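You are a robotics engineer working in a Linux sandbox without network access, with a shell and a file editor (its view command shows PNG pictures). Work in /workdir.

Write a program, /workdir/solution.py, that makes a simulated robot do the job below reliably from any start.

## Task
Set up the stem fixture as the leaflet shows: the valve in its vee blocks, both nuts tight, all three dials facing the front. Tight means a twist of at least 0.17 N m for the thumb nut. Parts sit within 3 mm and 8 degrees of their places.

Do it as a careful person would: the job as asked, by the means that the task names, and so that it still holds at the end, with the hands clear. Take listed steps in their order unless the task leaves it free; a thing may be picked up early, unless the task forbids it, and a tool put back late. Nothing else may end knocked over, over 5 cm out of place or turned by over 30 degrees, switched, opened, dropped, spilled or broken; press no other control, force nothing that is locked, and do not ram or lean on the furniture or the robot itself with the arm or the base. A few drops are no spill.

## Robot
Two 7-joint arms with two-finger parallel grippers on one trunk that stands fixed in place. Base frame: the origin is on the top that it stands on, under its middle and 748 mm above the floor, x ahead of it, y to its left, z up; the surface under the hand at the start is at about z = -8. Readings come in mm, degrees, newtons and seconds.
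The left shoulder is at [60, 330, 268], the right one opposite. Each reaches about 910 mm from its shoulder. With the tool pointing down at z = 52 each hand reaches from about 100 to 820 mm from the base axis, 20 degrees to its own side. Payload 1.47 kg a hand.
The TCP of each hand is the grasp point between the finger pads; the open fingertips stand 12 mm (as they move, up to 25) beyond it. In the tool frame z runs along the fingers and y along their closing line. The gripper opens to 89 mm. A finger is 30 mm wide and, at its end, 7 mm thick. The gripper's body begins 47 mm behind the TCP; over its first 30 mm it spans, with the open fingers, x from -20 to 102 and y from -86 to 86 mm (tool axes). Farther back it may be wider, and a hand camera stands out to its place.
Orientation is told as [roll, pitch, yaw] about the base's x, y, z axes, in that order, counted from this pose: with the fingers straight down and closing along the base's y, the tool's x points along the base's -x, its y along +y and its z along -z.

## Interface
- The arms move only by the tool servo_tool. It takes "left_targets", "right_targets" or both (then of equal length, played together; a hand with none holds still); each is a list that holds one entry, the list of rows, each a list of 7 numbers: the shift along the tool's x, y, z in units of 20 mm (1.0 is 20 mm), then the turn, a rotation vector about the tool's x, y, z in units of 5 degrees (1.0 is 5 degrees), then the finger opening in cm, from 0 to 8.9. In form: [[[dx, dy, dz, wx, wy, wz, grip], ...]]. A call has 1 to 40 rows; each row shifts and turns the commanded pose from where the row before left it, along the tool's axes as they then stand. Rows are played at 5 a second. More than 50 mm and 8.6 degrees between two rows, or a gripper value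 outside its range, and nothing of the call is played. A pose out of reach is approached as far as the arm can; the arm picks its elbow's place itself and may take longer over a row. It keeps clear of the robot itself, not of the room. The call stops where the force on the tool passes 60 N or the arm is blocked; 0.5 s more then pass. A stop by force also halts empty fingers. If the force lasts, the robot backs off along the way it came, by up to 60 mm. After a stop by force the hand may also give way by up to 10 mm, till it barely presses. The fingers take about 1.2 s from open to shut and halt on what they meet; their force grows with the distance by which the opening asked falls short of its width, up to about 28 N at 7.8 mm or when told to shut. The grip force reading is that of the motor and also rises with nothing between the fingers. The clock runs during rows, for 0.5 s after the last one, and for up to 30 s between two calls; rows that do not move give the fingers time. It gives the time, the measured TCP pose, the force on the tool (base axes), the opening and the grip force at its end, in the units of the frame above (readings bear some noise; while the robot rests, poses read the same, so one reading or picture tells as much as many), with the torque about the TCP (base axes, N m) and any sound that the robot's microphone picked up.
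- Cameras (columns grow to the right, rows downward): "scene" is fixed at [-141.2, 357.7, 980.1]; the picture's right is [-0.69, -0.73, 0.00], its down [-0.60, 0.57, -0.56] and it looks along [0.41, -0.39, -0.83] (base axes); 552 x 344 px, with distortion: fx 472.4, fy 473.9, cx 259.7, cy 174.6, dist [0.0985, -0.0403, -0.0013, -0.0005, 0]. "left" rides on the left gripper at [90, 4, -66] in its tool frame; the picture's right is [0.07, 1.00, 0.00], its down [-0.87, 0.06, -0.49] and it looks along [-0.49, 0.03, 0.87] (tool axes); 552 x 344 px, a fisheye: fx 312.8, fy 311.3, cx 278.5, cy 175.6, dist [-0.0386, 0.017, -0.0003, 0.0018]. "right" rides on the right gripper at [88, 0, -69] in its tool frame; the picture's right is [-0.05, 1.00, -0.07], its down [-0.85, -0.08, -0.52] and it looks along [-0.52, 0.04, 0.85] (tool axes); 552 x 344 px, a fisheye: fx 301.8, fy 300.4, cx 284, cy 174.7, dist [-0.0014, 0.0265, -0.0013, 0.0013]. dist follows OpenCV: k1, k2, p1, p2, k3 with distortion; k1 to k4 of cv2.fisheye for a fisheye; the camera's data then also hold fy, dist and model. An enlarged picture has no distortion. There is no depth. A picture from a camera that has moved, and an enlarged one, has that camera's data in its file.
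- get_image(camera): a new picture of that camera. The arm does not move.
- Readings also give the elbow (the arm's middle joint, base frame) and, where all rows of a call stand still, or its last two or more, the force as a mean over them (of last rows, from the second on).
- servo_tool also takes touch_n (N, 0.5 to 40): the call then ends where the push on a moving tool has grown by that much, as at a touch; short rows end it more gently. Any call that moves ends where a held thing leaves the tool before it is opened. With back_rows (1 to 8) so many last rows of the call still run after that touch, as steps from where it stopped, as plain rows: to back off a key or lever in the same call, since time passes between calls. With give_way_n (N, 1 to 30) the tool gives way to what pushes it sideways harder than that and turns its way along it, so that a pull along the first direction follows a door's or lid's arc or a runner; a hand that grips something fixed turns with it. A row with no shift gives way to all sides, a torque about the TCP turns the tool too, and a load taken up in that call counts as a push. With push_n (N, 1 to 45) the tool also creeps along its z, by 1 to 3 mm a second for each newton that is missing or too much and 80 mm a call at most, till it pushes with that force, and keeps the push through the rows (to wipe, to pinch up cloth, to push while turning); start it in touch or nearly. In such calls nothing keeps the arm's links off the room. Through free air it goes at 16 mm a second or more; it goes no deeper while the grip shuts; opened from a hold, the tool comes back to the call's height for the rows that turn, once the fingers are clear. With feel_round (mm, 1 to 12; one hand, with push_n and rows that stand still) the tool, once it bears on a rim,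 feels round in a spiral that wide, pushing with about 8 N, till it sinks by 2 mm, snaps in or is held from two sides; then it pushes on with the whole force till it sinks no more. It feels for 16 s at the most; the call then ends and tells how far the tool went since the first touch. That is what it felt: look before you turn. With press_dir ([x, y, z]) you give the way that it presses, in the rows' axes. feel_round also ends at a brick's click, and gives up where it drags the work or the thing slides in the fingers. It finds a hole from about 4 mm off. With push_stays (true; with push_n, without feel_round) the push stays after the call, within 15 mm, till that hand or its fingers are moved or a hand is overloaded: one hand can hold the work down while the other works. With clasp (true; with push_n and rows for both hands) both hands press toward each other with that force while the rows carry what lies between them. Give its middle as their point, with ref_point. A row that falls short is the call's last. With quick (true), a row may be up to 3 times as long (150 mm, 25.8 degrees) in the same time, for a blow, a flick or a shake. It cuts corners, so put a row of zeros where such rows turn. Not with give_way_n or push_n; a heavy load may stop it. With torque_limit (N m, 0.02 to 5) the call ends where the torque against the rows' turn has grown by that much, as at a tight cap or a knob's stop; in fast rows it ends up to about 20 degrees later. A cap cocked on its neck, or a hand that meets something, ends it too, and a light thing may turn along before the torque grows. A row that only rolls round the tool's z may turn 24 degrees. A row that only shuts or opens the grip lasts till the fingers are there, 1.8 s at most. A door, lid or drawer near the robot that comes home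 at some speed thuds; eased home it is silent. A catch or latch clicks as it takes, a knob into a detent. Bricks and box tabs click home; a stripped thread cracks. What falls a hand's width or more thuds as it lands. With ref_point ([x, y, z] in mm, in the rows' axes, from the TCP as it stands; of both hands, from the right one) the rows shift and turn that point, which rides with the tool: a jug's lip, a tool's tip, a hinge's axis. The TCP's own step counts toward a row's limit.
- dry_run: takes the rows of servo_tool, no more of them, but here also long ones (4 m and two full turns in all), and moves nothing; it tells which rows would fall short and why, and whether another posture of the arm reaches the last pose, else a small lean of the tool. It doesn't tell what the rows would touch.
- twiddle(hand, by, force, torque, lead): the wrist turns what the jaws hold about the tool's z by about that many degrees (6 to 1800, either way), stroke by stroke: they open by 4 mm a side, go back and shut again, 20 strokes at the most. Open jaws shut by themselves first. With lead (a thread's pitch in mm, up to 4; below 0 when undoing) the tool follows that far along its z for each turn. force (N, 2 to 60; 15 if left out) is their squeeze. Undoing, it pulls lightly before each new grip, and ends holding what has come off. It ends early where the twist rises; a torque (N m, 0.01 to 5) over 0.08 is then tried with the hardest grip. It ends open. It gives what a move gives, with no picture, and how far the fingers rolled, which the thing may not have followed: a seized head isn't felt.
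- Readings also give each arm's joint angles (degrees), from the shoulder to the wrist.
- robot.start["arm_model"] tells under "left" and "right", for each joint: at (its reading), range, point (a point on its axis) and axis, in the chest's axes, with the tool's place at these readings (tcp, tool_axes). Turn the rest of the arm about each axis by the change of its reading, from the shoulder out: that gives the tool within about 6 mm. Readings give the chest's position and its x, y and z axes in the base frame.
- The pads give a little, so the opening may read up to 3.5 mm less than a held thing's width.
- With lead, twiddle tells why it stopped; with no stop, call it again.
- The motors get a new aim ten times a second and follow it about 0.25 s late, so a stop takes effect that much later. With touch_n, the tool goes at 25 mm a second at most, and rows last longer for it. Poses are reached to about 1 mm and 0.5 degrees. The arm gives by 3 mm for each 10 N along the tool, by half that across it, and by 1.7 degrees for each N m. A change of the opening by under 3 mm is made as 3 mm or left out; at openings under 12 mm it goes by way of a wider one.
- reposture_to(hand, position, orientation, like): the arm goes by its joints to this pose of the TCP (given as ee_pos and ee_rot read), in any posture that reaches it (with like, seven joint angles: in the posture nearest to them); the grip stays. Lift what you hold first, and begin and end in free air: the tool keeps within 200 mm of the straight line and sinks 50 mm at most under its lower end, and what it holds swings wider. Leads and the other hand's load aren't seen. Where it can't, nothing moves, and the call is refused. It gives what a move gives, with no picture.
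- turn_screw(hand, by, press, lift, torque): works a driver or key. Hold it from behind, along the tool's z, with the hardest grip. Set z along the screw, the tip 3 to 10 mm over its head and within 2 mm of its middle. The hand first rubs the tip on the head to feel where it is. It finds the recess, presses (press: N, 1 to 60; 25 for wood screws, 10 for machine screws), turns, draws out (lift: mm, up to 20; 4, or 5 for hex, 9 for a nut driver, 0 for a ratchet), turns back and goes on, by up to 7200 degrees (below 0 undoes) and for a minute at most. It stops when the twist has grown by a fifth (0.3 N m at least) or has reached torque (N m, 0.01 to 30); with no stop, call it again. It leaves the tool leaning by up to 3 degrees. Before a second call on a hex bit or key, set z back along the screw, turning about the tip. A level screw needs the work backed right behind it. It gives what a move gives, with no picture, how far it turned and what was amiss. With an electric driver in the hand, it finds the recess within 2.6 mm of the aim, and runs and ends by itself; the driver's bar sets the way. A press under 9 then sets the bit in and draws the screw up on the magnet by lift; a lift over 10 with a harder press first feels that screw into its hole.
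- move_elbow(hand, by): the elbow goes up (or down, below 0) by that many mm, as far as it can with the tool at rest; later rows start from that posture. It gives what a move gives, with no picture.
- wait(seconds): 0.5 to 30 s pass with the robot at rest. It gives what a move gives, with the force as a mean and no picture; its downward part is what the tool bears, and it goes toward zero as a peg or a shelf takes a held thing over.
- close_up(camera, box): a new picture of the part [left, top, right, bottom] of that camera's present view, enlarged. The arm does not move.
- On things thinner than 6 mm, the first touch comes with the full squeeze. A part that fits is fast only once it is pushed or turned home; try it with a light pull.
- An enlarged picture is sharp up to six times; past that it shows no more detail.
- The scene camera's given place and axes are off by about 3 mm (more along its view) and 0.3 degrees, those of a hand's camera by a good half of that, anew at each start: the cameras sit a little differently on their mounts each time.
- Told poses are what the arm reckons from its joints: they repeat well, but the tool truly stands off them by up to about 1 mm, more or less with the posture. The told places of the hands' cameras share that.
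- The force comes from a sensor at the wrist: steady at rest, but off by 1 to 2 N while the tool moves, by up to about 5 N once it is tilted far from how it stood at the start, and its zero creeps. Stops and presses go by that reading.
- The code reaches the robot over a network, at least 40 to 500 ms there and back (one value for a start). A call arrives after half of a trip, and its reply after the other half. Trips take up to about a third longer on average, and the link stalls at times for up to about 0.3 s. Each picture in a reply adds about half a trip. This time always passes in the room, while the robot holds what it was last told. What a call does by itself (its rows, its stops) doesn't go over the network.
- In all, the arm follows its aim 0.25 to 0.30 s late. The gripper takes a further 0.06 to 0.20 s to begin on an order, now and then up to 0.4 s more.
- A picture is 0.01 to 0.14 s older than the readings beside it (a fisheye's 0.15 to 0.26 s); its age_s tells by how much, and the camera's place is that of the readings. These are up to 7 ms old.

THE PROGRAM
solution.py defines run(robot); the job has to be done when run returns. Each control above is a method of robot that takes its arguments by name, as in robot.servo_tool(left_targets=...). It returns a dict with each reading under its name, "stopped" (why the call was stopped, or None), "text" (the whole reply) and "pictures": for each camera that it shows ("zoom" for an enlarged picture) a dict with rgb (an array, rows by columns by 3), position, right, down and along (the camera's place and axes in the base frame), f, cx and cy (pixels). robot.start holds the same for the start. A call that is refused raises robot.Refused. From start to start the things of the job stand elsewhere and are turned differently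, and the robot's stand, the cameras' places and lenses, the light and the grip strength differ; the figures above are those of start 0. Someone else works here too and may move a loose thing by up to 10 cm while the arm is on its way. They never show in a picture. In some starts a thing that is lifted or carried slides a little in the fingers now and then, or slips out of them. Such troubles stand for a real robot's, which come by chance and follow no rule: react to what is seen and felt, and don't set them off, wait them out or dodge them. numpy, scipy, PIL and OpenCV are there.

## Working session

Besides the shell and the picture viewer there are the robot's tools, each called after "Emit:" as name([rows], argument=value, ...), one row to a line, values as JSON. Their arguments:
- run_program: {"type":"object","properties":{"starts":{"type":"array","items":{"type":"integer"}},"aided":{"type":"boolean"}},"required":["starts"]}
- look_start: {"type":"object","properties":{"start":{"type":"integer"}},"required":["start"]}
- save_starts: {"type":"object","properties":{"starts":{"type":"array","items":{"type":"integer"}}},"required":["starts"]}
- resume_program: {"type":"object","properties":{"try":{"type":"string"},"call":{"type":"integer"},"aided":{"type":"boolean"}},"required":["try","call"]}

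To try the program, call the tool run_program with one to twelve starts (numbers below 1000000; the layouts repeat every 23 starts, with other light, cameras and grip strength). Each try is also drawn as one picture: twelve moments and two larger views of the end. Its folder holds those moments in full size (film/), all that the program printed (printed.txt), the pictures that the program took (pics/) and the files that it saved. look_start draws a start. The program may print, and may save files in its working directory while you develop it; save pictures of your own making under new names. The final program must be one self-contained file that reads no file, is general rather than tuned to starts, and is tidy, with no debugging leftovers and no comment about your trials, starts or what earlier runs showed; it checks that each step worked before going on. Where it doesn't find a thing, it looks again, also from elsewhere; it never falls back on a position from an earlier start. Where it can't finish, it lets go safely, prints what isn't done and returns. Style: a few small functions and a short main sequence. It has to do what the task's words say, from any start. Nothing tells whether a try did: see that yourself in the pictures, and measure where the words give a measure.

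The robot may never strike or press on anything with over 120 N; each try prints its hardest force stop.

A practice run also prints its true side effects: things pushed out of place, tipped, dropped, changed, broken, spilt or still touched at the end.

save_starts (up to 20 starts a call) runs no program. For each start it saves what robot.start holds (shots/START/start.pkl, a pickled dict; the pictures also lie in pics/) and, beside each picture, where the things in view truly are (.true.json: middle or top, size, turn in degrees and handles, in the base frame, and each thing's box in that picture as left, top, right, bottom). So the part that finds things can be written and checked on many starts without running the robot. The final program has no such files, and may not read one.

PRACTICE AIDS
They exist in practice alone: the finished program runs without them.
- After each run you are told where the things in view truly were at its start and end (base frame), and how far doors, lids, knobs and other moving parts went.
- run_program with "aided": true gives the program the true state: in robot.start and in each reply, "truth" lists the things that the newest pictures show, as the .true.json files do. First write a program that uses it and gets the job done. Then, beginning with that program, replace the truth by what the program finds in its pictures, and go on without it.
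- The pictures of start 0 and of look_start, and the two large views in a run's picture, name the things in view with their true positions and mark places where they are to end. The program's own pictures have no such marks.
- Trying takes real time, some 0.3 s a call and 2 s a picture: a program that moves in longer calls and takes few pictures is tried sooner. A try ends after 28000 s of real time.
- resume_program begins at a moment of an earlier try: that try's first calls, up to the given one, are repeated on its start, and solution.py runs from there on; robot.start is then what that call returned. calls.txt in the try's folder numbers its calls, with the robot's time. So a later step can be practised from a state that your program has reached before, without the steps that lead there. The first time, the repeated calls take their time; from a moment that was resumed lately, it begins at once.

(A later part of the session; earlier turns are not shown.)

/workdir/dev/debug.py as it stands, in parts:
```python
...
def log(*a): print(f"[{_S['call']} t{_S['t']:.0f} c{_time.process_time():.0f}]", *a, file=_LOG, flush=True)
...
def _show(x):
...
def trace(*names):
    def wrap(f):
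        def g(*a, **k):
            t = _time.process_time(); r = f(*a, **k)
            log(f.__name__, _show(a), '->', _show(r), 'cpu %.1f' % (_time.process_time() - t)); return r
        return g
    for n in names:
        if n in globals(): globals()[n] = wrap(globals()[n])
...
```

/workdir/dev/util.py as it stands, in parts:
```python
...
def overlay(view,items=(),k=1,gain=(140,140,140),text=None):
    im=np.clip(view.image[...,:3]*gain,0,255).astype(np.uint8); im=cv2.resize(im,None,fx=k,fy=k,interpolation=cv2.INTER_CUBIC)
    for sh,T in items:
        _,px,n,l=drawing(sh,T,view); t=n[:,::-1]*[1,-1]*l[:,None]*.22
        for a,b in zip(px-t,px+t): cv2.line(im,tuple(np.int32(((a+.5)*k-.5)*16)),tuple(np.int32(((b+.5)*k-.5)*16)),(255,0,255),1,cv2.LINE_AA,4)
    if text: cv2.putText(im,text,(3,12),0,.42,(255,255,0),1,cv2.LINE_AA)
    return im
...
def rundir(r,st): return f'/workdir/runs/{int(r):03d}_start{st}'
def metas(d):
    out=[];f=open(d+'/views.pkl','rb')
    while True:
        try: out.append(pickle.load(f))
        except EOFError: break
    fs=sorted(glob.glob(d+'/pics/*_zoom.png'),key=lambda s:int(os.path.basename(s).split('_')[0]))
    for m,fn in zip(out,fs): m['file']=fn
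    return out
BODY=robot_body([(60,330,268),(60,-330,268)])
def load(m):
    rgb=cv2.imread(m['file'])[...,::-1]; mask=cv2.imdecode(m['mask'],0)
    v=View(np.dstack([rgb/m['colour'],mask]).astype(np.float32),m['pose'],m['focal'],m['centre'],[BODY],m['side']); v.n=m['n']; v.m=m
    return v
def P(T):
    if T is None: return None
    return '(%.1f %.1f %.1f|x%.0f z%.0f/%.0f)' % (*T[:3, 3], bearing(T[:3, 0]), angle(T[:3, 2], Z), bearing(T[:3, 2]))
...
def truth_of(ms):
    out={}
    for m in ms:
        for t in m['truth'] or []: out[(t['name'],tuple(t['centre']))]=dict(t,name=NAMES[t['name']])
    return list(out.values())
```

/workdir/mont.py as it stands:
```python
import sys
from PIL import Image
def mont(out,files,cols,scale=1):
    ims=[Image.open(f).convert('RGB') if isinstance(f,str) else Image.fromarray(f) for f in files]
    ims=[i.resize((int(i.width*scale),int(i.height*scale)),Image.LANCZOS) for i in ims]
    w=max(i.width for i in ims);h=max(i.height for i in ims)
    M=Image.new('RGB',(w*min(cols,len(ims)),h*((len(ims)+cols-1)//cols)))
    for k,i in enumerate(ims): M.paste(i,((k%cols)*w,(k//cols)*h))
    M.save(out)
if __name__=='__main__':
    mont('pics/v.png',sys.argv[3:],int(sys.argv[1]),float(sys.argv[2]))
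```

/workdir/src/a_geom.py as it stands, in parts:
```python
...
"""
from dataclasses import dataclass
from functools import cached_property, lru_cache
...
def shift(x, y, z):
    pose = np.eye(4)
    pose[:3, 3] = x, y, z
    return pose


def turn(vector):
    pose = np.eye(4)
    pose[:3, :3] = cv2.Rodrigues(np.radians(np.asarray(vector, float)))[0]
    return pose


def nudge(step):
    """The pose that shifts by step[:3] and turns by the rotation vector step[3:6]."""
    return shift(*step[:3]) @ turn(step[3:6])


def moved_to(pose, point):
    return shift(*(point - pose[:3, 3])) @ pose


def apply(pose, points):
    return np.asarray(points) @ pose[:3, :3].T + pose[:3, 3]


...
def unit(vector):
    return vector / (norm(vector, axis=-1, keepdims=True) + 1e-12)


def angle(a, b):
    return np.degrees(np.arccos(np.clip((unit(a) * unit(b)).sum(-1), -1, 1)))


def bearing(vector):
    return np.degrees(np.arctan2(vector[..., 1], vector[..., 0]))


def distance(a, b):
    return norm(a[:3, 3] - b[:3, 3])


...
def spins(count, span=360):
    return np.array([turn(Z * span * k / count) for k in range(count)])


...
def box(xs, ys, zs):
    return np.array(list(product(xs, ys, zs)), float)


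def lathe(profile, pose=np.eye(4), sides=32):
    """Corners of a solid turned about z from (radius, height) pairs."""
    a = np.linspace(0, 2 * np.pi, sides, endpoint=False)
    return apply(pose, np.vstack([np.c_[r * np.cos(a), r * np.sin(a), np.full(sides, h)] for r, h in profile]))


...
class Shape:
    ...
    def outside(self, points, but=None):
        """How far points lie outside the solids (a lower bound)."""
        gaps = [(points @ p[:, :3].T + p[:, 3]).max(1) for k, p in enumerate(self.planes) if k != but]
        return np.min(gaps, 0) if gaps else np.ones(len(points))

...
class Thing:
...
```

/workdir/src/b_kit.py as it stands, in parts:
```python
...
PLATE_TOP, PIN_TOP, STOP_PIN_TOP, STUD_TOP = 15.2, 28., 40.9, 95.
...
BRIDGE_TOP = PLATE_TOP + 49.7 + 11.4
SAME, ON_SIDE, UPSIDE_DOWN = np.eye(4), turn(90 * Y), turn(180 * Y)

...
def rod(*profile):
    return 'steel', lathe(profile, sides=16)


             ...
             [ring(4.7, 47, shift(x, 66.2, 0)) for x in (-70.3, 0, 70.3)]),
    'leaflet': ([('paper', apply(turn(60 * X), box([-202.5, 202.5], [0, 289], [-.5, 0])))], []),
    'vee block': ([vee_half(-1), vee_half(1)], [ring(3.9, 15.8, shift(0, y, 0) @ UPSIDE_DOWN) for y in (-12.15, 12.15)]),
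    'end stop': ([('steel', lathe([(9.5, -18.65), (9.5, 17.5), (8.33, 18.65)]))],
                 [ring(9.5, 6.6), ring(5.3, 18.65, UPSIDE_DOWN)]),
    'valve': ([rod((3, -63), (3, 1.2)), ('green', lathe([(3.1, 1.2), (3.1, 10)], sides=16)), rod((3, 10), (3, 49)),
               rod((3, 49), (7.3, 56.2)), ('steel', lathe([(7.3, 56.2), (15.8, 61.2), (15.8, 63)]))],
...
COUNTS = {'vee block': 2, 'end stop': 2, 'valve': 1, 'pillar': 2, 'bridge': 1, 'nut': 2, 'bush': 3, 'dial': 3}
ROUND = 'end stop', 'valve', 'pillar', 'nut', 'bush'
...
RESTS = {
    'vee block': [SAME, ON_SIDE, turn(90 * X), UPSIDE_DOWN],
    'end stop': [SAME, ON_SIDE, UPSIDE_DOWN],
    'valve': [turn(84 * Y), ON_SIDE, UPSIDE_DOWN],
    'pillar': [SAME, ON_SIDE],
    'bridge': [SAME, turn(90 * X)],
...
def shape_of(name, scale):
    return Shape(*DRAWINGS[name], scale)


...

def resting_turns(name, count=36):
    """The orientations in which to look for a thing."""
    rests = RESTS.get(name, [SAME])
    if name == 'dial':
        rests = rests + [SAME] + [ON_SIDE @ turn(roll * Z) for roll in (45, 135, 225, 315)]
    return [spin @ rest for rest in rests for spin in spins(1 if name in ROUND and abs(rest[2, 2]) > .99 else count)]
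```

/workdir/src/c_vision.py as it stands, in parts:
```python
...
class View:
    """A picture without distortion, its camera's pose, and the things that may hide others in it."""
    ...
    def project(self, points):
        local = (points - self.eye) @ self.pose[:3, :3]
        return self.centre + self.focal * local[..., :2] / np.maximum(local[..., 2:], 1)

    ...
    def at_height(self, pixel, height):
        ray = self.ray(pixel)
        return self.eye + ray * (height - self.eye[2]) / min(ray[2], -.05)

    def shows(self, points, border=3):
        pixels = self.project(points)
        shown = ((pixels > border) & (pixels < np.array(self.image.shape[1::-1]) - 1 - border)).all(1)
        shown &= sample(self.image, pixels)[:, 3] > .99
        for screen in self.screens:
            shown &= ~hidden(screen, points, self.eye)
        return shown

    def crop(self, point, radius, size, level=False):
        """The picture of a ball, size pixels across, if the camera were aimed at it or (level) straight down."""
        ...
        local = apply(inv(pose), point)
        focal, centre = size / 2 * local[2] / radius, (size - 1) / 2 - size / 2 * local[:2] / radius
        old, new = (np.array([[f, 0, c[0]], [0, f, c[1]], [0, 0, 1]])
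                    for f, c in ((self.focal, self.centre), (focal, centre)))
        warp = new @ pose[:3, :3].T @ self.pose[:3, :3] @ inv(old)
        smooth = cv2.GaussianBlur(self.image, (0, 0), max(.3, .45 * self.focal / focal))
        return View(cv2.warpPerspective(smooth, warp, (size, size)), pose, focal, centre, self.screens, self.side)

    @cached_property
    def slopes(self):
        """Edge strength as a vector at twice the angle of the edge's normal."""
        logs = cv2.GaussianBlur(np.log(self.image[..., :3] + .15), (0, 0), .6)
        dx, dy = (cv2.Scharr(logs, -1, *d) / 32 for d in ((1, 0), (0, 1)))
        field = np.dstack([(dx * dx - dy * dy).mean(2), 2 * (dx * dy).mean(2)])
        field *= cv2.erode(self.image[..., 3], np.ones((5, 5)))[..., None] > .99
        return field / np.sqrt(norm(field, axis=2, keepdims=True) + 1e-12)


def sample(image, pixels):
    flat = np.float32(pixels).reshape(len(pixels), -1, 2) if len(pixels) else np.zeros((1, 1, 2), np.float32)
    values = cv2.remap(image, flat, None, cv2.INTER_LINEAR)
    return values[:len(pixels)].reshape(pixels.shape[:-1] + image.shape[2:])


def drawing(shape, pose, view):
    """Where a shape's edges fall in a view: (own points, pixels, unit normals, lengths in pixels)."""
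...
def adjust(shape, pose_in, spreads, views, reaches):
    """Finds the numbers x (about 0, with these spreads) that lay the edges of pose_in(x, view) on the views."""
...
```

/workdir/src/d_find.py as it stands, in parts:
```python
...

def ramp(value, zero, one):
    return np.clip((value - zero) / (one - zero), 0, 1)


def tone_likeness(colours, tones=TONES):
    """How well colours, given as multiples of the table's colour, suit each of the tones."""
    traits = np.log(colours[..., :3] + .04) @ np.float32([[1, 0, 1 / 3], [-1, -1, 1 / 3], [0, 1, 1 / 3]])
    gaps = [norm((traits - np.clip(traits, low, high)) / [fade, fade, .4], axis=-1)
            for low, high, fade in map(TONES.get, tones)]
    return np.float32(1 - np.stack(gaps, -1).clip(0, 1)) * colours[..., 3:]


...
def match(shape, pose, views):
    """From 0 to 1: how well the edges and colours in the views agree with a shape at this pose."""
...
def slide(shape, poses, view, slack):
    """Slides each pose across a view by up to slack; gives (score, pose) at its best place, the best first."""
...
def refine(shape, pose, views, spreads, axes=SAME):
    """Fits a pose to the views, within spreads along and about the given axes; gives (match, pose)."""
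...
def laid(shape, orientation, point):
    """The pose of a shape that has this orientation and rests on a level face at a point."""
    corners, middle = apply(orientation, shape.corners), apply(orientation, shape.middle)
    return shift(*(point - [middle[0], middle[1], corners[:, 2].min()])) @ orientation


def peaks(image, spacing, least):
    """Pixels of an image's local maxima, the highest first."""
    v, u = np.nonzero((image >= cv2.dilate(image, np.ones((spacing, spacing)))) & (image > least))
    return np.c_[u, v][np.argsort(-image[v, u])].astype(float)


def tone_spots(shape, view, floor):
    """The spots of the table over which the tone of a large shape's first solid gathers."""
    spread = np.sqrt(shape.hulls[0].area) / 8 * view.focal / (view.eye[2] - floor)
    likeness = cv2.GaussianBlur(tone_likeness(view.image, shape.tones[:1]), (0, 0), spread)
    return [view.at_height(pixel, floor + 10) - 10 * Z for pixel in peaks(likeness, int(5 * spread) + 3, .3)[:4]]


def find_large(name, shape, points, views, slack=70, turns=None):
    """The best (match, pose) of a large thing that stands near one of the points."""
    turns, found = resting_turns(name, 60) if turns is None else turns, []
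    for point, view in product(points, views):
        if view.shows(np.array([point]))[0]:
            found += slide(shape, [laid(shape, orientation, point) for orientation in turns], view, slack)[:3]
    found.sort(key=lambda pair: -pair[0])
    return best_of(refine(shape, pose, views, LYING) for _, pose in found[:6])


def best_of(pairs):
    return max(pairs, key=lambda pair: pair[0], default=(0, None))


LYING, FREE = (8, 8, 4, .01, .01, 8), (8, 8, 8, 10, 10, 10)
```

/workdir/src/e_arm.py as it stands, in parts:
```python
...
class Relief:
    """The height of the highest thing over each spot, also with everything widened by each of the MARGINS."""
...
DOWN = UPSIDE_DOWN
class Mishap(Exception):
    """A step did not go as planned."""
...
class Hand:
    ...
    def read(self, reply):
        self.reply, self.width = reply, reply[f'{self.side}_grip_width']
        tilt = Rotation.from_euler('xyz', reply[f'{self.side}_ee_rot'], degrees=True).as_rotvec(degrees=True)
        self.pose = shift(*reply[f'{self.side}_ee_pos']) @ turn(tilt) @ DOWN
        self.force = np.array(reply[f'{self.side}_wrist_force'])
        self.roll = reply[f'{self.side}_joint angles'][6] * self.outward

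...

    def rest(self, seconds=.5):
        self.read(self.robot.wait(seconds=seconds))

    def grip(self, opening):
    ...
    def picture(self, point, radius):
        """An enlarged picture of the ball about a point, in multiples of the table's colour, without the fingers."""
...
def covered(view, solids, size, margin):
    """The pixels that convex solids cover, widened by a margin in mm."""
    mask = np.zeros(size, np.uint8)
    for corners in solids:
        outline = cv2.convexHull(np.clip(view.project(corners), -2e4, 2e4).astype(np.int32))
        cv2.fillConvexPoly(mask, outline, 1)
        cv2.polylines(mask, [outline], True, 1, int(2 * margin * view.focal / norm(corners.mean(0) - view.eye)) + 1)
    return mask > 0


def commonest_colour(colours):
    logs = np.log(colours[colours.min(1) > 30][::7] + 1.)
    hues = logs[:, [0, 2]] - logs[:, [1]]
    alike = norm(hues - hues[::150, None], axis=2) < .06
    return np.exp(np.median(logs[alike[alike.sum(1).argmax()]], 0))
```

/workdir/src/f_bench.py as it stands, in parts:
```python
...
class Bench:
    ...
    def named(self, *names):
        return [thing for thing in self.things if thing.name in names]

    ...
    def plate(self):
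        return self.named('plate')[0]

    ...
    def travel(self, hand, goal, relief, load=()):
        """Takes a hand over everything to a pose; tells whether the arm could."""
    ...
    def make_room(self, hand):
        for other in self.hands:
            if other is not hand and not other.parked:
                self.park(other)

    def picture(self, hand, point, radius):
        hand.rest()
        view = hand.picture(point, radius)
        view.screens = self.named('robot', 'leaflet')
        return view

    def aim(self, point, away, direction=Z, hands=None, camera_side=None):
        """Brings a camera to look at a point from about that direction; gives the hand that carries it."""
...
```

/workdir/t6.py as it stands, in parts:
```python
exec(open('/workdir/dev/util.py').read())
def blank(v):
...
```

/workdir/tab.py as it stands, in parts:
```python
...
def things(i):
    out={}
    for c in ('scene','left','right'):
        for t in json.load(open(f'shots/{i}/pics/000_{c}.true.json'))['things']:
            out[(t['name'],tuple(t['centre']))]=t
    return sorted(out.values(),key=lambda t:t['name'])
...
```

View /workdir/pics/v.png

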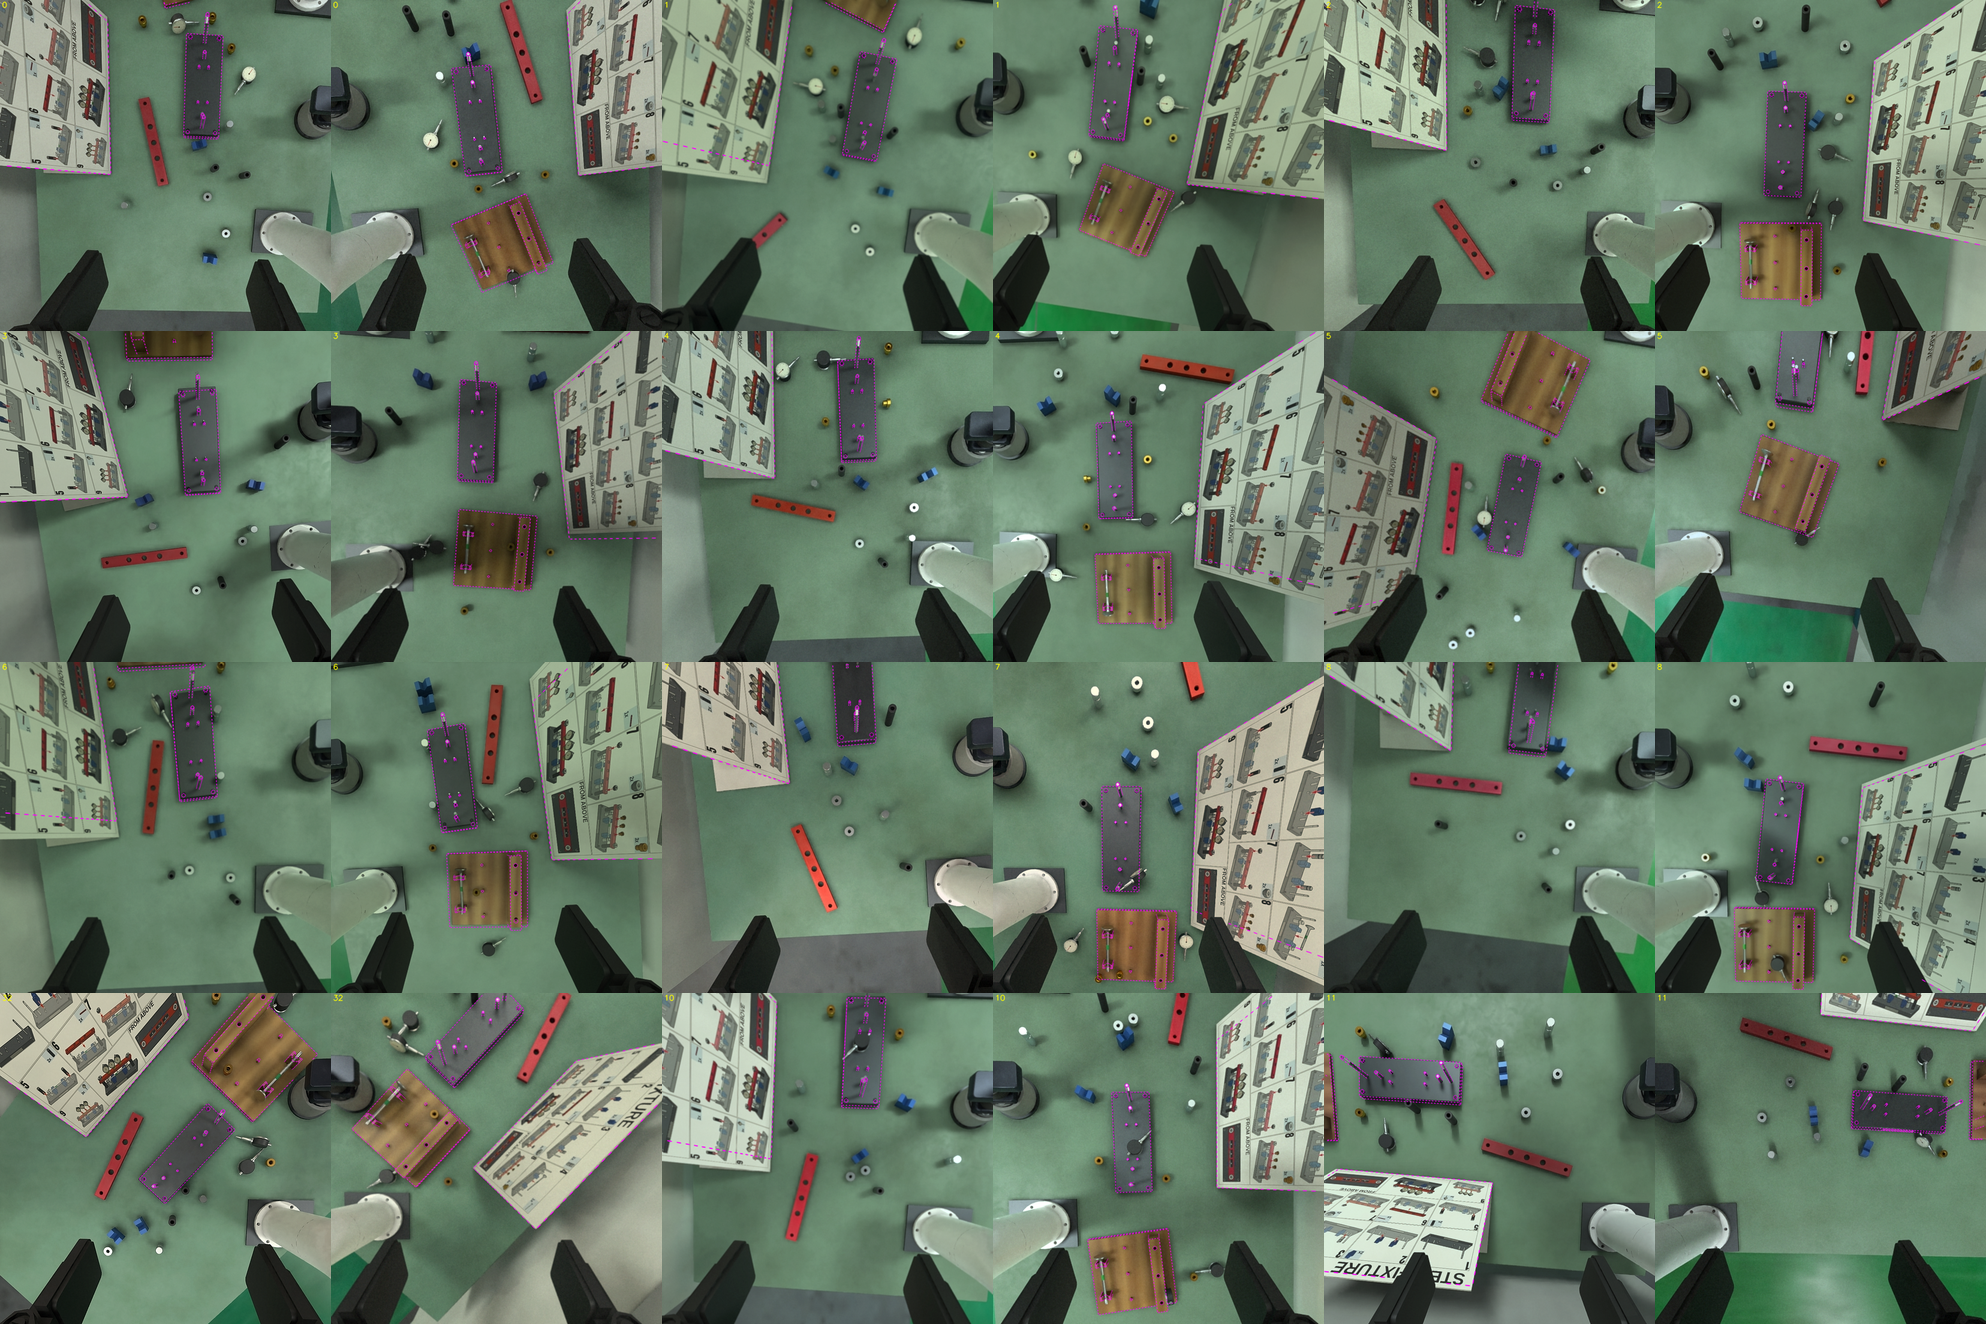

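```bash
cd /workdir && python3 - <<'E'
p='src/b_kit.py'; s=open(p).read()
s=s.replace("""    'leaflet': ([('paper', apply(turn(60 * X), box([-202.5, 202.5], [0, 289], [-.5, 0])))], []),
""","""    'leaflet': ([('paper', np.vstack([apply(LEANING, box([-202, 202], [0, 289], [0])), box([-190, 190], [190], [0])]))], []),
    'leaflet edge': ([('paper', apply(LEANING, box([-200, 200], [0, 40], [-.5, 0]))),
                      ('table', box([-200, 200], [-30, -.6], [-.3, 0]))], []),
    'wall': ([('paper', box([-1200, 1200], [215, 700], [0, 1500]))], []),
""")
s=s.replace("SAME, ON_SIDE, UPSIDE_DOWN = np.eye(4), turn(90 * Y), turn(180 * Y)","SAME, ON_SIDE, UPSIDE_DOWN, LEANING = np.eye(4), turn(90 * Y), turn(180 * Y), turn(60 * X)")
s=s.replace("""([rod((3, -63), (3, 1.2)), ('green', lathe([(3.1, 1.2), (3.1, 10)], sides=16)), rod""","""([('green', lathe([(3.1, 1.2), (3.1, 10)], sides=16)), rod((3, -63), (3, 1.2)), rod""")
a=s.index('def resting_turns')
s=s[:a]+'''def resting_turns(name, handy):
    """The orientations in which to look for a part: the usual ones or the others."""
    rests = RESTS[name][:1] if handy else RESTS[name][1:]
    if name == 'dial':
        rests = RESTS[name] if handy else [SAME] + [turn(lean * Y) @ spin for lean in (70, 100) for spin in spins(8)]
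    count, span = (15, 180) if name in ('vee block', 'pillar') else (30, 360)
    return [spin @ rest for rest in rests for spin in spins(1 if name in ROUND and abs(rest[2, 2]) > .99 else count, span)]


'''
open(p,'w').write(s)
p='src/d_find.py'; s=open(p).read()
a=s.index('def tone_spots')
s=s[:a]+'''def tone_spots(shape, view, floor):
    """The spots of the table over which the tone of a shape's first solid gathers."""
    spread = np.sqrt(shape.hulls[0].area) / 8 * view.focal / (view.eye[2] - floor)
    near, far = (cv2.GaussianBlur(tone_likeness(view.image, shape.tones[:1]), (0, 0), k * spread) for k in (1, 3))
    return [view.at_height(pixel, floor + 10) - 10 * Z for pixel in peaks(near - far, int(5 * spread) + 3, .17)[:4]]


def busy_spots(view, things, floor):
    """The pixels about which edges run in many directions and belong to no known thing."""
    solids = [apply(t.pose, solid) for t in things if t.name not in SUPPORTS + ('wall',) for solid in t.shape.solids]
    known, per_mm = np.uint8(covered(view, solids, view.image.shape[:2], 4)), view.focal / (view.eye[2] - floor)
    for thing in things:
        if thing.name in SUPPORTS:
            _, pixels, normals, lengths = drawing(thing.shape, thing.pose, view)
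            along = normals[:, ::-1] * [.5, -.5] * lengths[:, None]
            cv2.polylines(known, list(np.int32(np.stack([pixels - along, pixels + along], 1))), False, 1, int(6 * per_mm))
    strength = norm(view.slopes, axis=2, keepdims=True)
    field = np.dstack([unit(view.slopes), np.ones_like(strength)]) * ramp(strength, .012, .04) * (1 - known[..., None])
    field = cv2.GaussianBlur(field, (0, 0), 7 * per_mm)
    return peaks(field[..., 2] - norm(field[..., :2], axis=2), int(20 * per_mm), .05)


def find_large(shape, points, views, turns=spins(60), slack=70, spreads=LYING):
    """The best (match, pose) of a large thing that lies near one of the points."""
    found = []
    for point, view in product(points, views):
        if view.shows(np.array([point]))[0]:
            found += slide(shape, [laid(shape, orientation, point) for orientation in turns], view, slack)[:3]
    found.sort(key=lambda pair: -pair[0])
    return best_of(refine(shape, pose, views, spreads) for _, pose in found[:6])


def find_small(name, shape, point, view, handy):
    """The best (match, pose) of a small part that lies near a point."""
    near = view.crop(point + 10 * Z, 28, 40).image
    if name != 'dial' and tone_likeness(near, shape.tones[:1]).mean() < .025:
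        return 0, None
    poses = [laid(shape, orientation, point) for orientation in resting_turns(name, handy)]
    if name == 'dial':
        poses = [moved_to(pose, np.r_[point[:2], pose[2, 3]]) for pose in poses]
    found = slide(shape, poses, view, 22)[:5 if name == 'dial' else 3]
    return best_of(refine(shape, pose, [view], FREE if name == 'dial' else LYING) for score, pose in found if score > .25)


def leaflet_ends(pose, views):
    """Where the paper ends to the left and to the right along a leaflet's lower edge."""
    xs = np.arange(-290., 291, 2)
    points = apply(pose @ LEANING, box(xs, [6, 12, 18], [0]))
    votes = sum(view.shows(points) * (tone_likeness(sample(view.image, view.project(points)), ['paper'])[:, 0] - .3)
                for view in views)
    total = np.cumsum(votes.reshape(-1, 3).mean(1) + .02)
    return xs[total[:80].argmin()], xs[-80:][total[-80:].argmax()]


def best_of(found):
    return max(found, key=lambda entry: entry[0], default=(0, None))


'''
s=s.replace("\n\ndef ramp(","\nSUPPORTS = 'plate', 'tray'\nLYING, FREE = (8, 8, 4, .01, .01, 8), (8, 8, 8, 10, 10, 10)\n\n\ndef ramp(",1).replace("}\n\nSUPPORTS","}\nSUPPORTS")
open(p,'w').write(s)
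E
cat > src/g_survey.py <<'E'
# ---------------------------------------------------------------- getting to know the bench

SURE, LIKELY = .62, .4


def find_plate(bench):
    """Looks down with both hands, from farther forward if need be; gives the pictures that show the plate."""
    shape, relief = shape_of('plate', 1.02), Relief(bench.things, 200)
    for ahead, lean in ((340, 28), (440, 34), (280, 12)):
        views = []
        for hand in sorted(bench.hands, key=lambda h: h.outward * h.pose[1, 3]):
            lookout = shift(ahead, 270 * hand.outward, 420) @ turn(90 * hand.outward * Z) @ DOWN @ turn(lean * Y)
            bench.travel(hand, lookout, relief)
        for hand in bench.hands:
            views.append(bench.picture(hand, apply(hand.pose, [-60, 0, 400]), 400))
        score, pose = find_large(shape, [p for view in views for p in tone_spots(shape, view, bench.floor)], views)
        if score > .3:
            bench.things.append(Thing('plate', shape, pose, True))
            return views
    raise Mishap('the plate is not to be seen')


def find_leaflet(bench, views):
    """Notes the leaflet beside the plate, and the wall behind it, as things to keep clear of."""
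    sides = bench.plate.pose @ spins(2)
    score, pose = best_of(find_large(shape_of('leaflet edge', 1.), apply(side, box([-80, 80], [220], [0])), views,
                                     side @ turn(-24 * Z) @ spins(25, 50), 110) for side in sides)
    if score < .12:
        raise Mishap('the leaflet is not to be seen')
    left, right = leaflet_ends(pose, views)
    pose = pose @ shift((left + right) / 2, 0, 0)
    bench.things += [Thing('leaflet', shape_of('leaflet', (right - left) / 400), pose, True),
                     Thing('wall', shape_of('wall', 1.), pose, True)]


def pictures_round_plate(bench, hand):
    """Pictures from low over the plate, with the hand turned another way for each."""
    bench.make_room(hand)
    relief, views = bench.relief(), []
    for x, roll in ((-80, 90), (80, 90), (0, 0), (0, -90)):
        spot = apply(bench.plate.pose, [x, 0, PLATE_TOP])
        heading = bearing(spot - hand.shoulder) - roll * hand.outward + 180
        if bench.travel(hand, shift(*spot + 115 * Z) @ turn(heading * Z) @ DOWN, relief):
            views.append(bench.picture(hand, spot + 25 * hand.pose[:3, 0], 115))
    return views


def fit_plate(pose, scale, views, hands, reaches):
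    """Fits the plate's pose and size and each camera's error together; gives (match, pose, scale, errors)."""
    shape, sides = shape_of('plate', scale), [hand.side for hand in hands]

    def pose_in(x, view):
        error, offset = np.split(x[5:].reshape(2, 9)[sides.index(view.side)], [6])
        placed = shift(*offset) @ pose @ nudge([*x[:3], 0, 0, x[3]]) @ np.diag([1 + x[4]] * 3 + [1])
        return view.pose @ inv(nudge(error)) @ inv(view.pose) @ placed

    x = adjust(shape, pose_in, [6, 6, 6, 2, .03] + 2 * [1.5, 1.5, 2, .15, .15, .15, .7, .7, .01], views, reaches)
    score = np.mean([match(shape, pose_in(x, view), [view]) for view in views])
    return score, pose @ nudge([*x[:3], 0, 0, x[3]]), round(scale * (1 + x[4]), 3), x[5:].reshape(2, 9)


def measure_plate(bench):
    """Settles which side is the plate's front, the size of the kit, the table's height and the cameras' errors."""
    views = [view for hand in bench.hands for view in pictures_round_plate(bench, hand)]
    if not views:
        raise Mishap('the plate is out of reach')
    coarse = [view.halved() for view in views]
    _, pose, scale, _ = best_of(fit_plate(bench.plate.pose, scale, coarse, bench.hands, (8, 6, 4, 3, 2, 2))
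                                for scale in (.98, 1.02, 1.06))
    _, pose, bench.scale, errors = best_of(fit_plate(pose @ spin, scale, views, bench.hands, (8, 6, 4, 3, 2, 2))
                                           for spin in spins(2))
    bench.plate.pose, bench.plate.shape, bench.floor = pose, shape_of('plate', bench.scale), pose[2, 3]
    for hand, error in zip(bench.hands, errors):
        hand.mount_error = nudge(error)


def level_at(bench, point):
    """The spot on the table, tray or plate that lies under a point."""
    tops = [apply(thing.pose, thing.shape.solids[0])[:, 2].max() for thing in bench.named(*SUPPORTS)
            if (abs(apply(inv(thing.pose), point)[:2]) < thing.shape.solids[0].max(0)[:2]).all()]
    return np.r_[point[:2], max(tops, default=bench.floor)]


def note_large(bench, view):
    """Adds the tray, the bridge and the valve to the known things, if they are new and the view shows them."""
    for name, turns, slack in (('tray', spins(60), 70), ('bridge', spins(45, 180), 60), ('valve', spins(60) @ ON_SIDE, 25)):
        if not bench.named(name):
            shape = shape_of(name, bench.scale)
            points = [level_at(bench, point) for point in tone_spots(shape, view, bench.floor)]
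            score, pose = find_large(shape, points, [view], turns, slack, FREE if name == 'valve' else ON_LEVEL)
            if score > .33:
                bench.things.append(Thing(name, shape, pose, name == 'tray'))


def note_small(bench, view, point):
    """Adds the small part that a close view shows at a point, if it shows one."""
    found, spot = [], level_at(bench, point)
    for handy in (True, False):
        for name in ('vee block', 'bush', 'nut', 'end stop', 'pillar', 'dial'):
            if best_of(found)[0] < SURE or (handy and name != 'dial'):
                found.append((*find_small(name, shape_of(name, bench.scale), spot, view, handy), name))
    score, pose, name = best_of(found)
    if score > LIKELY and all(distance(pose, thing.pose) > 12 for thing in bench.named(*COUNTS)):
        bench.things.append(Thing(name, shape_of(name, bench.scale), pose))


def inspect(bench, point, radius=240):
    """Looks at the bench about a point, and closely at everything there that is not known."""
    hand = bench.aim(point, 430)
    view, tried = bench.picture(hand, point, radius), []
    note_large(bench, view)
    while len(tried) < 16:
        spots = [view.at_height(pixel, bench.floor + 18) for pixel in busy_spots(view, bench.things, bench.floor)]
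        spots = [spot for spot in spots if in_work_area(bench, spot, 100) and all(norm(spot - old) > 16 for old in tried)]
        if not spots:
            break
        tried.append(spots[0])
        note_small(bench, bench.picture(hand, spots[0], 72), spots[0])
    return view


def in_work_area(bench, points, margin):
    return (abs(apply(inv(bench.plate.pose), points)[..., :2]) < [520 + margin, 260 + margin]).all(-1) & (points[..., 0] > 0)


def search(bench, names, near):
    """Looks over the bench, beginning near a point, till all things of these names are known."""
    for margin in (0, 100):
        spots = box(range(20, 1000, 40), range(-900, 901, 40), [bench.floor])
        spots = spots[in_work_area(bench, spots, margin)]
        for thing in bench.named('robot', 'leaflet', 'wall'):
            spots = spots[thing.shape.outside(apply(inv(thing.pose), spots + 20 * Z)) > 0]
        point = near
        while len(spots) and any(len(bench.named(name)) < COUNTS.get(name, 1) for name in names):
            with suppress(Mishap):
                spots = spots[~inspect(bench, point).shows(spots, 25)]
            spots = spots[norm(spots - point, axis=1) > 70]
            if len(spots):
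                worth = (norm(spots - spots[:, None], axis=2) < 190) @ np.exp(-norm(spots - point, axis=1) / 500)
                point = spots[worth.argmax()]


E
python3 - <<'E'
p='/workdir/src/a_geom.py'; s=open(p).read()
s=s.replace("from dataclasses","from contextlib import suppress\nfrom dataclasses"); open(p,'w').write(s)
p='/workdir/src/c_vision.py'; s=open(p).read()
s=s.replace("    @cached_property\n    def slopes","""    def halved(self):
        return View(cv2.pyrDown(self.image), self.pose, self.focal / 2, self.centre / 2, self.screens, self.side)

    @cached_property
    def slopes"""); open(p,'w').write(s)
p='/workdir/src/d_find.py'; s=open(p).read()
s=s.replace("LYING, FREE = (8, 8, 4, .01, .01, 8),","ON_LEVEL, LYING, FREE = (8, 8, .5, .01, .01, 8), (8, 8, 4, .01, .01, 8),"); open(p,'w').write(s)
p='/workdir/src/e_arm.py'; s=open(p).read()
s=s.replace("""    def rest(self, seconds=.5):
        self.read(self.robot.wait(seconds=seconds))
""","""    def settle(self):
        if not self.still:
            self.read(self.robot.wait(seconds=.5))
            self.still = True
""").replace("self.reply, self.width = reply, reply[f'{self.side}_grip_width']","self.reply, self.width, self.still = reply, reply[f'{self.side}_grip_width'], False")
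s=s.replace("""        outline = cv2.convexHull(np.clip(view.project(corners), -2e4, 2e4).astype(np.int32))
""","""        outline = cv2.convexHull(np.clip(view.project(corners), -3e4, 3e4).astype(np.int32))
""")
open(p,'w').write(s)
p='/workdir/src/f_bench.py'; s=open(p).read()
s=s.replace("hand.rest()","hand.settle()"); open(p,'w').write(s)
E
cat > dev/x_survey.py <<'E'
trace('fit_plate','find_small','find_large','leaflet_ends','inspect')
def run(robot):
    b = Bench(robot)
    find_leaflet(b, find_plate(b)); measure_plate(b)
    search(b, list(COUNTS), b.plate.middle)
    for t in b.things: log(_show(t))
    b.picture(b.hands[0], apply(b.hands[0].pose,[0,0,300]), 200)
    print({n: len(b.named(n)) for n in COUNTS if len(b.named(n))!=COUNTS[n]}, b.scale, round(b.floor,1))
E
python3 build.py dev/x_survey.py
```

```text
1098 lines
```

Emit:
run_program(starts=[12,13], aided=true)

```text
start 12: the program ran to its end; ended at 141 s after 105 calls; force stops 0; side effects: none; picture: runs/009_start12/film.png
truly, at the start (base frame, mm): vee block middle [208.0, -44.0, 9.0], turned -102.0 degrees; end stop middle [218.0, 53.0, 12.0], turned 5.0 degrees; spacer pillar middle [641.0, -56.0, 18.0], turned 154.0 degrees; vee block middle [357.0, 0.0, 9.0], turned -77.0 degrees; end stop middle [480.0, -271.0, 12.0], turned -139.0 degrees; spacer pillar middle [347.0, -86.0, 18.0], turned -7.0 degrees; gauge bridge middle [446.0, 99.0, -1.0], turned -79.0 degrees; setting valve middle [125.0, -553.0, 21.0], turned -105.0 degrees; gauge bush middle [387.0, -481.0, 3.0], turned 148.0 degrees; dial gauge middle [356.0, -190.0, 21.0], turned -168.0 degrees; gauge bush middle [383.0, -297.0, 3.0], turned 101.0 degrees; dial gauge middle [192.0, -442.0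, 7.0], turned 170.0 degrees; gauge bush middle [345.0, -730.0, 3.0], turned -134.0 degrees; dial gauge middle [218.0, -501.0, 10.0], turned 33.0 degrees; thumb nut middle [317.0, 157.0, 1.0], turned -121.0 degrees; thumb nut middle [374.0, 80.0, 1.0], turned -84.0 degrees
truly, at the end (base frame, mm): vee block middle [208.0, -44.0, 9.0], turned -102.0 degrees; end stop middle [218.0, 53.0, 12.0], turned 5.0 degrees; spacer pillar middle [641.0, -56.0, 18.0], turned 154.0 degrees; vee block middle [357.0, 0.0, 9.0], turned -77.0 degrees; end stop middle [480.0, -271.0, 12.0], turned -139.0 degrees; spacer pillar middle [347.0, -86.0, 18.0], turned -7.0 degrees; gauge bridge middle [446.0, 99.0, -1.0], turned -79.0 degrees; gauge bush middle [387.0, -481.0, 3.0], turned 148.0 degrees; dial gauge middle [356.0, -190.0, 21.0], turned -168.0 degrees; gauge bush middle [383.0, -297.0, 3.0], turned 101.0 degrees; gauge bush middle [345.0, -730.0, 3.0], turned -134.0 degrees; thumb nut middle [317.0, 157.0, 1.0], turned -121.0 degrees; thumb nut middle [374.0, 80.0, 1.0], turned -84.0 degrees
{'end stop': 3, 'nut': 3} 0.995 -6.3
cpu 53 wall 168 pics 60 MB 552

start 13: the program ran to its end; ended at 321 s after 182 calls; force stops 0; side effects: none; picture: runs/009_start13/film.png
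truly, at the start (base frame, mm): vee block middle [229.0, 361.0, 9.0], turned -83.0 degrees; end stop middle [440.0, 205.0, 12.0], turned -1.0 degrees; spacer pillar middle [592.0, 421.0, 19.0], turned -82.0 degrees; vee block middle [404.0, 368.0, 9.0], turned -129.0 degrees; end stop middle [538.0, 465.0, 12.0], turned -129.0 degrees; spacer pillar middle [473.0, 283.0, 19.0], turned -36.0 degrees; gauge bridge middle [102.0, 507.0, -1.0], turned 92.0 degrees; setting valve middle [283.0, -95.0, 21.0], turned -149.0 degrees; gauge bush middle [468.0, 169.0, 3.0], turned 43.0 degrees; dial gauge middle [200.0, -109.0, 4.0], turned 73.0 degrees; gauge bush middle [187.0, 188.0, 3.0], turned 58.0 degrees; dial gauge middle [465.0, 24.0, 2.0], turned 49.0 degrees; gauge bush middle [418.0, -84.0, 10.0], turned 40.0 degrees; dial gauge middle [311.0, -217.0, 10.0], turned 105.0 degrees; thumb nut middle [427.0, 483.0, 0.0], turned -105.0 degrees; thumb nut middle [319.0, 552.0, 0.0], turned -120.0 degrees
truly, at the end (base frame, mm): vee block middle [229.0, 361.0, 9.0], turned -83.0 degrees; end stop middle [440.0, 205.0, 12.0], turned -1.0 degrees; spacer pillar middle [592.0, 421.0, 19.0], turned -82.0 degrees; vee block middle [404.0, 368.0, 9.0], turned -129.0 degrees; end stop middle [538.0, 465.0, 12.0], turned -129.0 degrees; spacer pillar middle [473.0, 283.0, 19.0], turned -36.0 degrees; gauge bridge middle [102.0, 507.0, -1.0], turned 92.0 degrees; setting valve middle [283.0, -95.0, 21.0], turned -149.0 degrees; gauge bush middle [468.0, 169.0, 3.0], turned 43.0 degrees; dial gauge middle [200.0, -109.0, 4.0], turned 73.0 degrees; gauge bush middle [187.0, 188.0, 3.0], turned 58.0 degrees; dial gauge middle [465.0, 24.0, 2.0], turned 49.0 degrees; gauge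 bush middle [418.0, -84.0, 10.0], turned 40.0 degrees; dial gauge middle [311.0, -217.0, 10.0], turned 105.0 degrees; thumb nut middle [427.0, 483.0, 0.0], turned -105.0 degrees; thumb nut middle [319.0, 552.0, 0.0], turned -120.0 degrees
{} 1.015 -7.7
cpu 118 wall 363 pics 120 MB 514
```

```bash
cd /workdir && sed -i 's/colours.min(1) > 30\]\[::7\]/colours.min(1) > 30][::47]/; s/hues\[::150, None\]/hues[::60, None]/' src/e_arm.py && cat >> dev/util.py <<'E'
def things_of(m):
    return [BODY]+[Thing(n,shape_of(n,1.06 if n=='leaflet' else 1. if n=='wall' else m['scale']),T,f) for n,T,f in m['things'] if n!='robot']
def compare(things,tr,lim=3):
    o=[];used=set()
    for t in tr:
        c=np.array(t['centre']);cand=[x for x in things if x.name==t['name']]
        ctr=lambda x: x.middle
        x=min(cand,key=lambda x:norm(ctr(x)-c),default=None)
        if x is None or norm(ctr(x)-c)>25: o.append(f"MISS {t['name']}{c}t{t['tilt']:.0f}"); continue
        used.add(x); d=ctr(x)-c; dt=angle(x.pose[:3,2],Z)-t['tilt']
        if norm(d)>lim or (abs(dt)>6 and x.name!='valve'): o.append(f"{x.name}{c} d{d.round(1)} t{t['tilt']:.0f}{dt:+.0f}")
    return o+[f"EXTRA {x.name}{P(x.pose)}" for x in things if x.name in COUNTS and x not in used]
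E
cat > ev.py <<'E'
exec(open('/workdir/dev/util.py').read())
for st in sys.argv[2:]:
    ms=metas(rundir(sys.argv[1],st)); print(st,'; '.join(compare(things_of(ms[-1]),truth_of(ms))))
E
cat > sv.py <<'E'
# sv.py run start cols scale sel   (sel: python expr over m)
exec(open('/workdir/dev/util.py').read())
ims=[]
for st in sys.argv[2].split(','):
  ms=metas(rundir(sys.argv[1],st))
  for i,m in enumerate(ms):
    if eval(sys.argv[5],dict(m)):
        v=load(m); nx=ms[min(i+1,len(ms)-1)]
        im=overlay(v,[(t.shape,t.pose) for t in things_of(nx) if t.name not in('robot','wall')] if len(sys.argv)<7 else [],gain=(100,130,105))
        im=cv2.resize(im,None,fx=float(sys.argv[4]),fy=float(sys.argv[4]),interpolation=cv2.INTER_AREA); cv2.putText(im,f"{st}:{i}",(3,12),0,.45,(255,255,0),1,cv2.LINE_AA); ims.append(im)
mont('pics/v.png',ims,int(sys.argv[3]),1); print(len(ims))
E
python3 ev.py 9 12 13; grep -E "fit_plate|dry|MISHAP|leaflet_ends" runs/009_start1[23]/log.txt | sed 's/\[(.*\] ->/->/' | cut -c18-250; python3 sv.py 9 13 15 .24 'True'
```

```text
12 end stop[218.  53.  12.] d[-1.2  2.3 -3.9] t0+0; end stop[ 480. -271.   12.] d[ 0.5 -0.4 -3.2] t0+0; valve[ 125. -553.   21.] d[-1.5  0.5 -3.2] t90+4; dial[ 356. -190.   21.] d[ -2.3   3.5 -13.1] t90+0; dial[ 218. -501.   10.] d[-3.4 -3.1 -9. ] t90-1; nut[317. 157.   1.] d[ 1.6 -3.   1.4] t0+0; nut[374.  80.   1.] d[ 0.4 -3.4  2.3] t0+0; EXTRA end stop(327.9 -343.0 18.2|x175 z90/175); EXTRA nut(315.5 -130.8 20.4|x-40 z90/140)
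13 end stop[440. 205.  12.] d[ 3.3 -0.3 -5.7] t0+0; MISS pillar[592. 421.  19.]t0; end stop[538. 465.  12.] d[ 2.  -0.8 -5.2] t0+0; bridge[102. 507.  -1.] d[ 2.  -9.5 -0.9] t0+0; valve[283. -95.  21.] d[  2.9  -6.7 -13.3] t90+1; dial[ 200. -109.    4.] d[  6.7 -20.8  -4. ] t77+9; bush[187. 188.   3.] d[ 1.4  0.3 -3.9] t0+0; bush[418. -84.  10.] d[ 1.  -1.4 -2.9] t0+0; nut[427. 483.   0.] d[ 1.7 -1.8  2.2] t0+0; EXTRA pillar(301.5 321.3 17.0|x-5 z90/-5)
log.txt:[9 t17 c3] leaflet_ends -> [-252.00 202.00] cpu 0.0
log.txt:[45 t70 c4] fit_plate -> [0.55 (311.3 -224.0 -5.8|x-95 z0/-141) 0.99 <(2, 9)>] cpu 0.3
log.txt:[45 t70 c4] fit_plate -> [0.55 (311.3 -224.0 -5.9|x-95 z0/-141) 0.99 <(2, 9)>] cpu 0.2
log.txt:[45 t70 c5] fit_plate -> [0.52 (311.2 -224.3 -7.4|x-95 z0/-141) 1.01 <(2, 9)>] cpu 0.3
log.txt:[45 t70 c5] fit_plate -> [0.51 (311.0 -223.7 -6.3|x-95 z0/-141) 0.99 <(2, 9)>] cpu 0.4
log.txt:[45 t70 c5] fit_plate -> [0.49 (310.9 -223.7 -6.6|x85 z0/-141) 1.00 <(2, 9)>] cpu 0.3
log.txt:[9 t19 c3] leaflet_ends -> [-290.00 208.00] cpu 0.0
log.txt:[46 t87 c4] fit_plate -> [0.53 (314.3 204.1 -8.7|x-94 z0/15) 1.01 <(2, 9)>] cpu 0.3
log.txt:[46 t87 c4] fit_plate -> [0.58 (314.2 204.3 -7.6|x-95 z0/15) 1.02 <(2, 9)>] cpu 0.2
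log.txt:[46 t87 c5] fit_plate -> [0.58 (314.2 204.4 -7.7|x-95 z0/15) 1.02 <(2, 9)>] cpu 0.3
log.txt:[46 t87 c5] fit_plate -> [0.60 (314.3 204.4 -7.7|x-94 z0/15) 1.01 <(2, 9)>] cpu 0.4
log.txt:[46 t87 c5] fit_plate -> [0.55 (314.3 204.4 -7.3|x85 z0/15) 1.01 <(2, 9)>] cpu 0.2
log.txt:[161 t285 c100]   dry right hand would fall short: row 30, 31 (row 30: the arm would meet the other arm; short by 43.0 mm and 3.0 degrees; no clear posture reaches the last pose from here)
120
```

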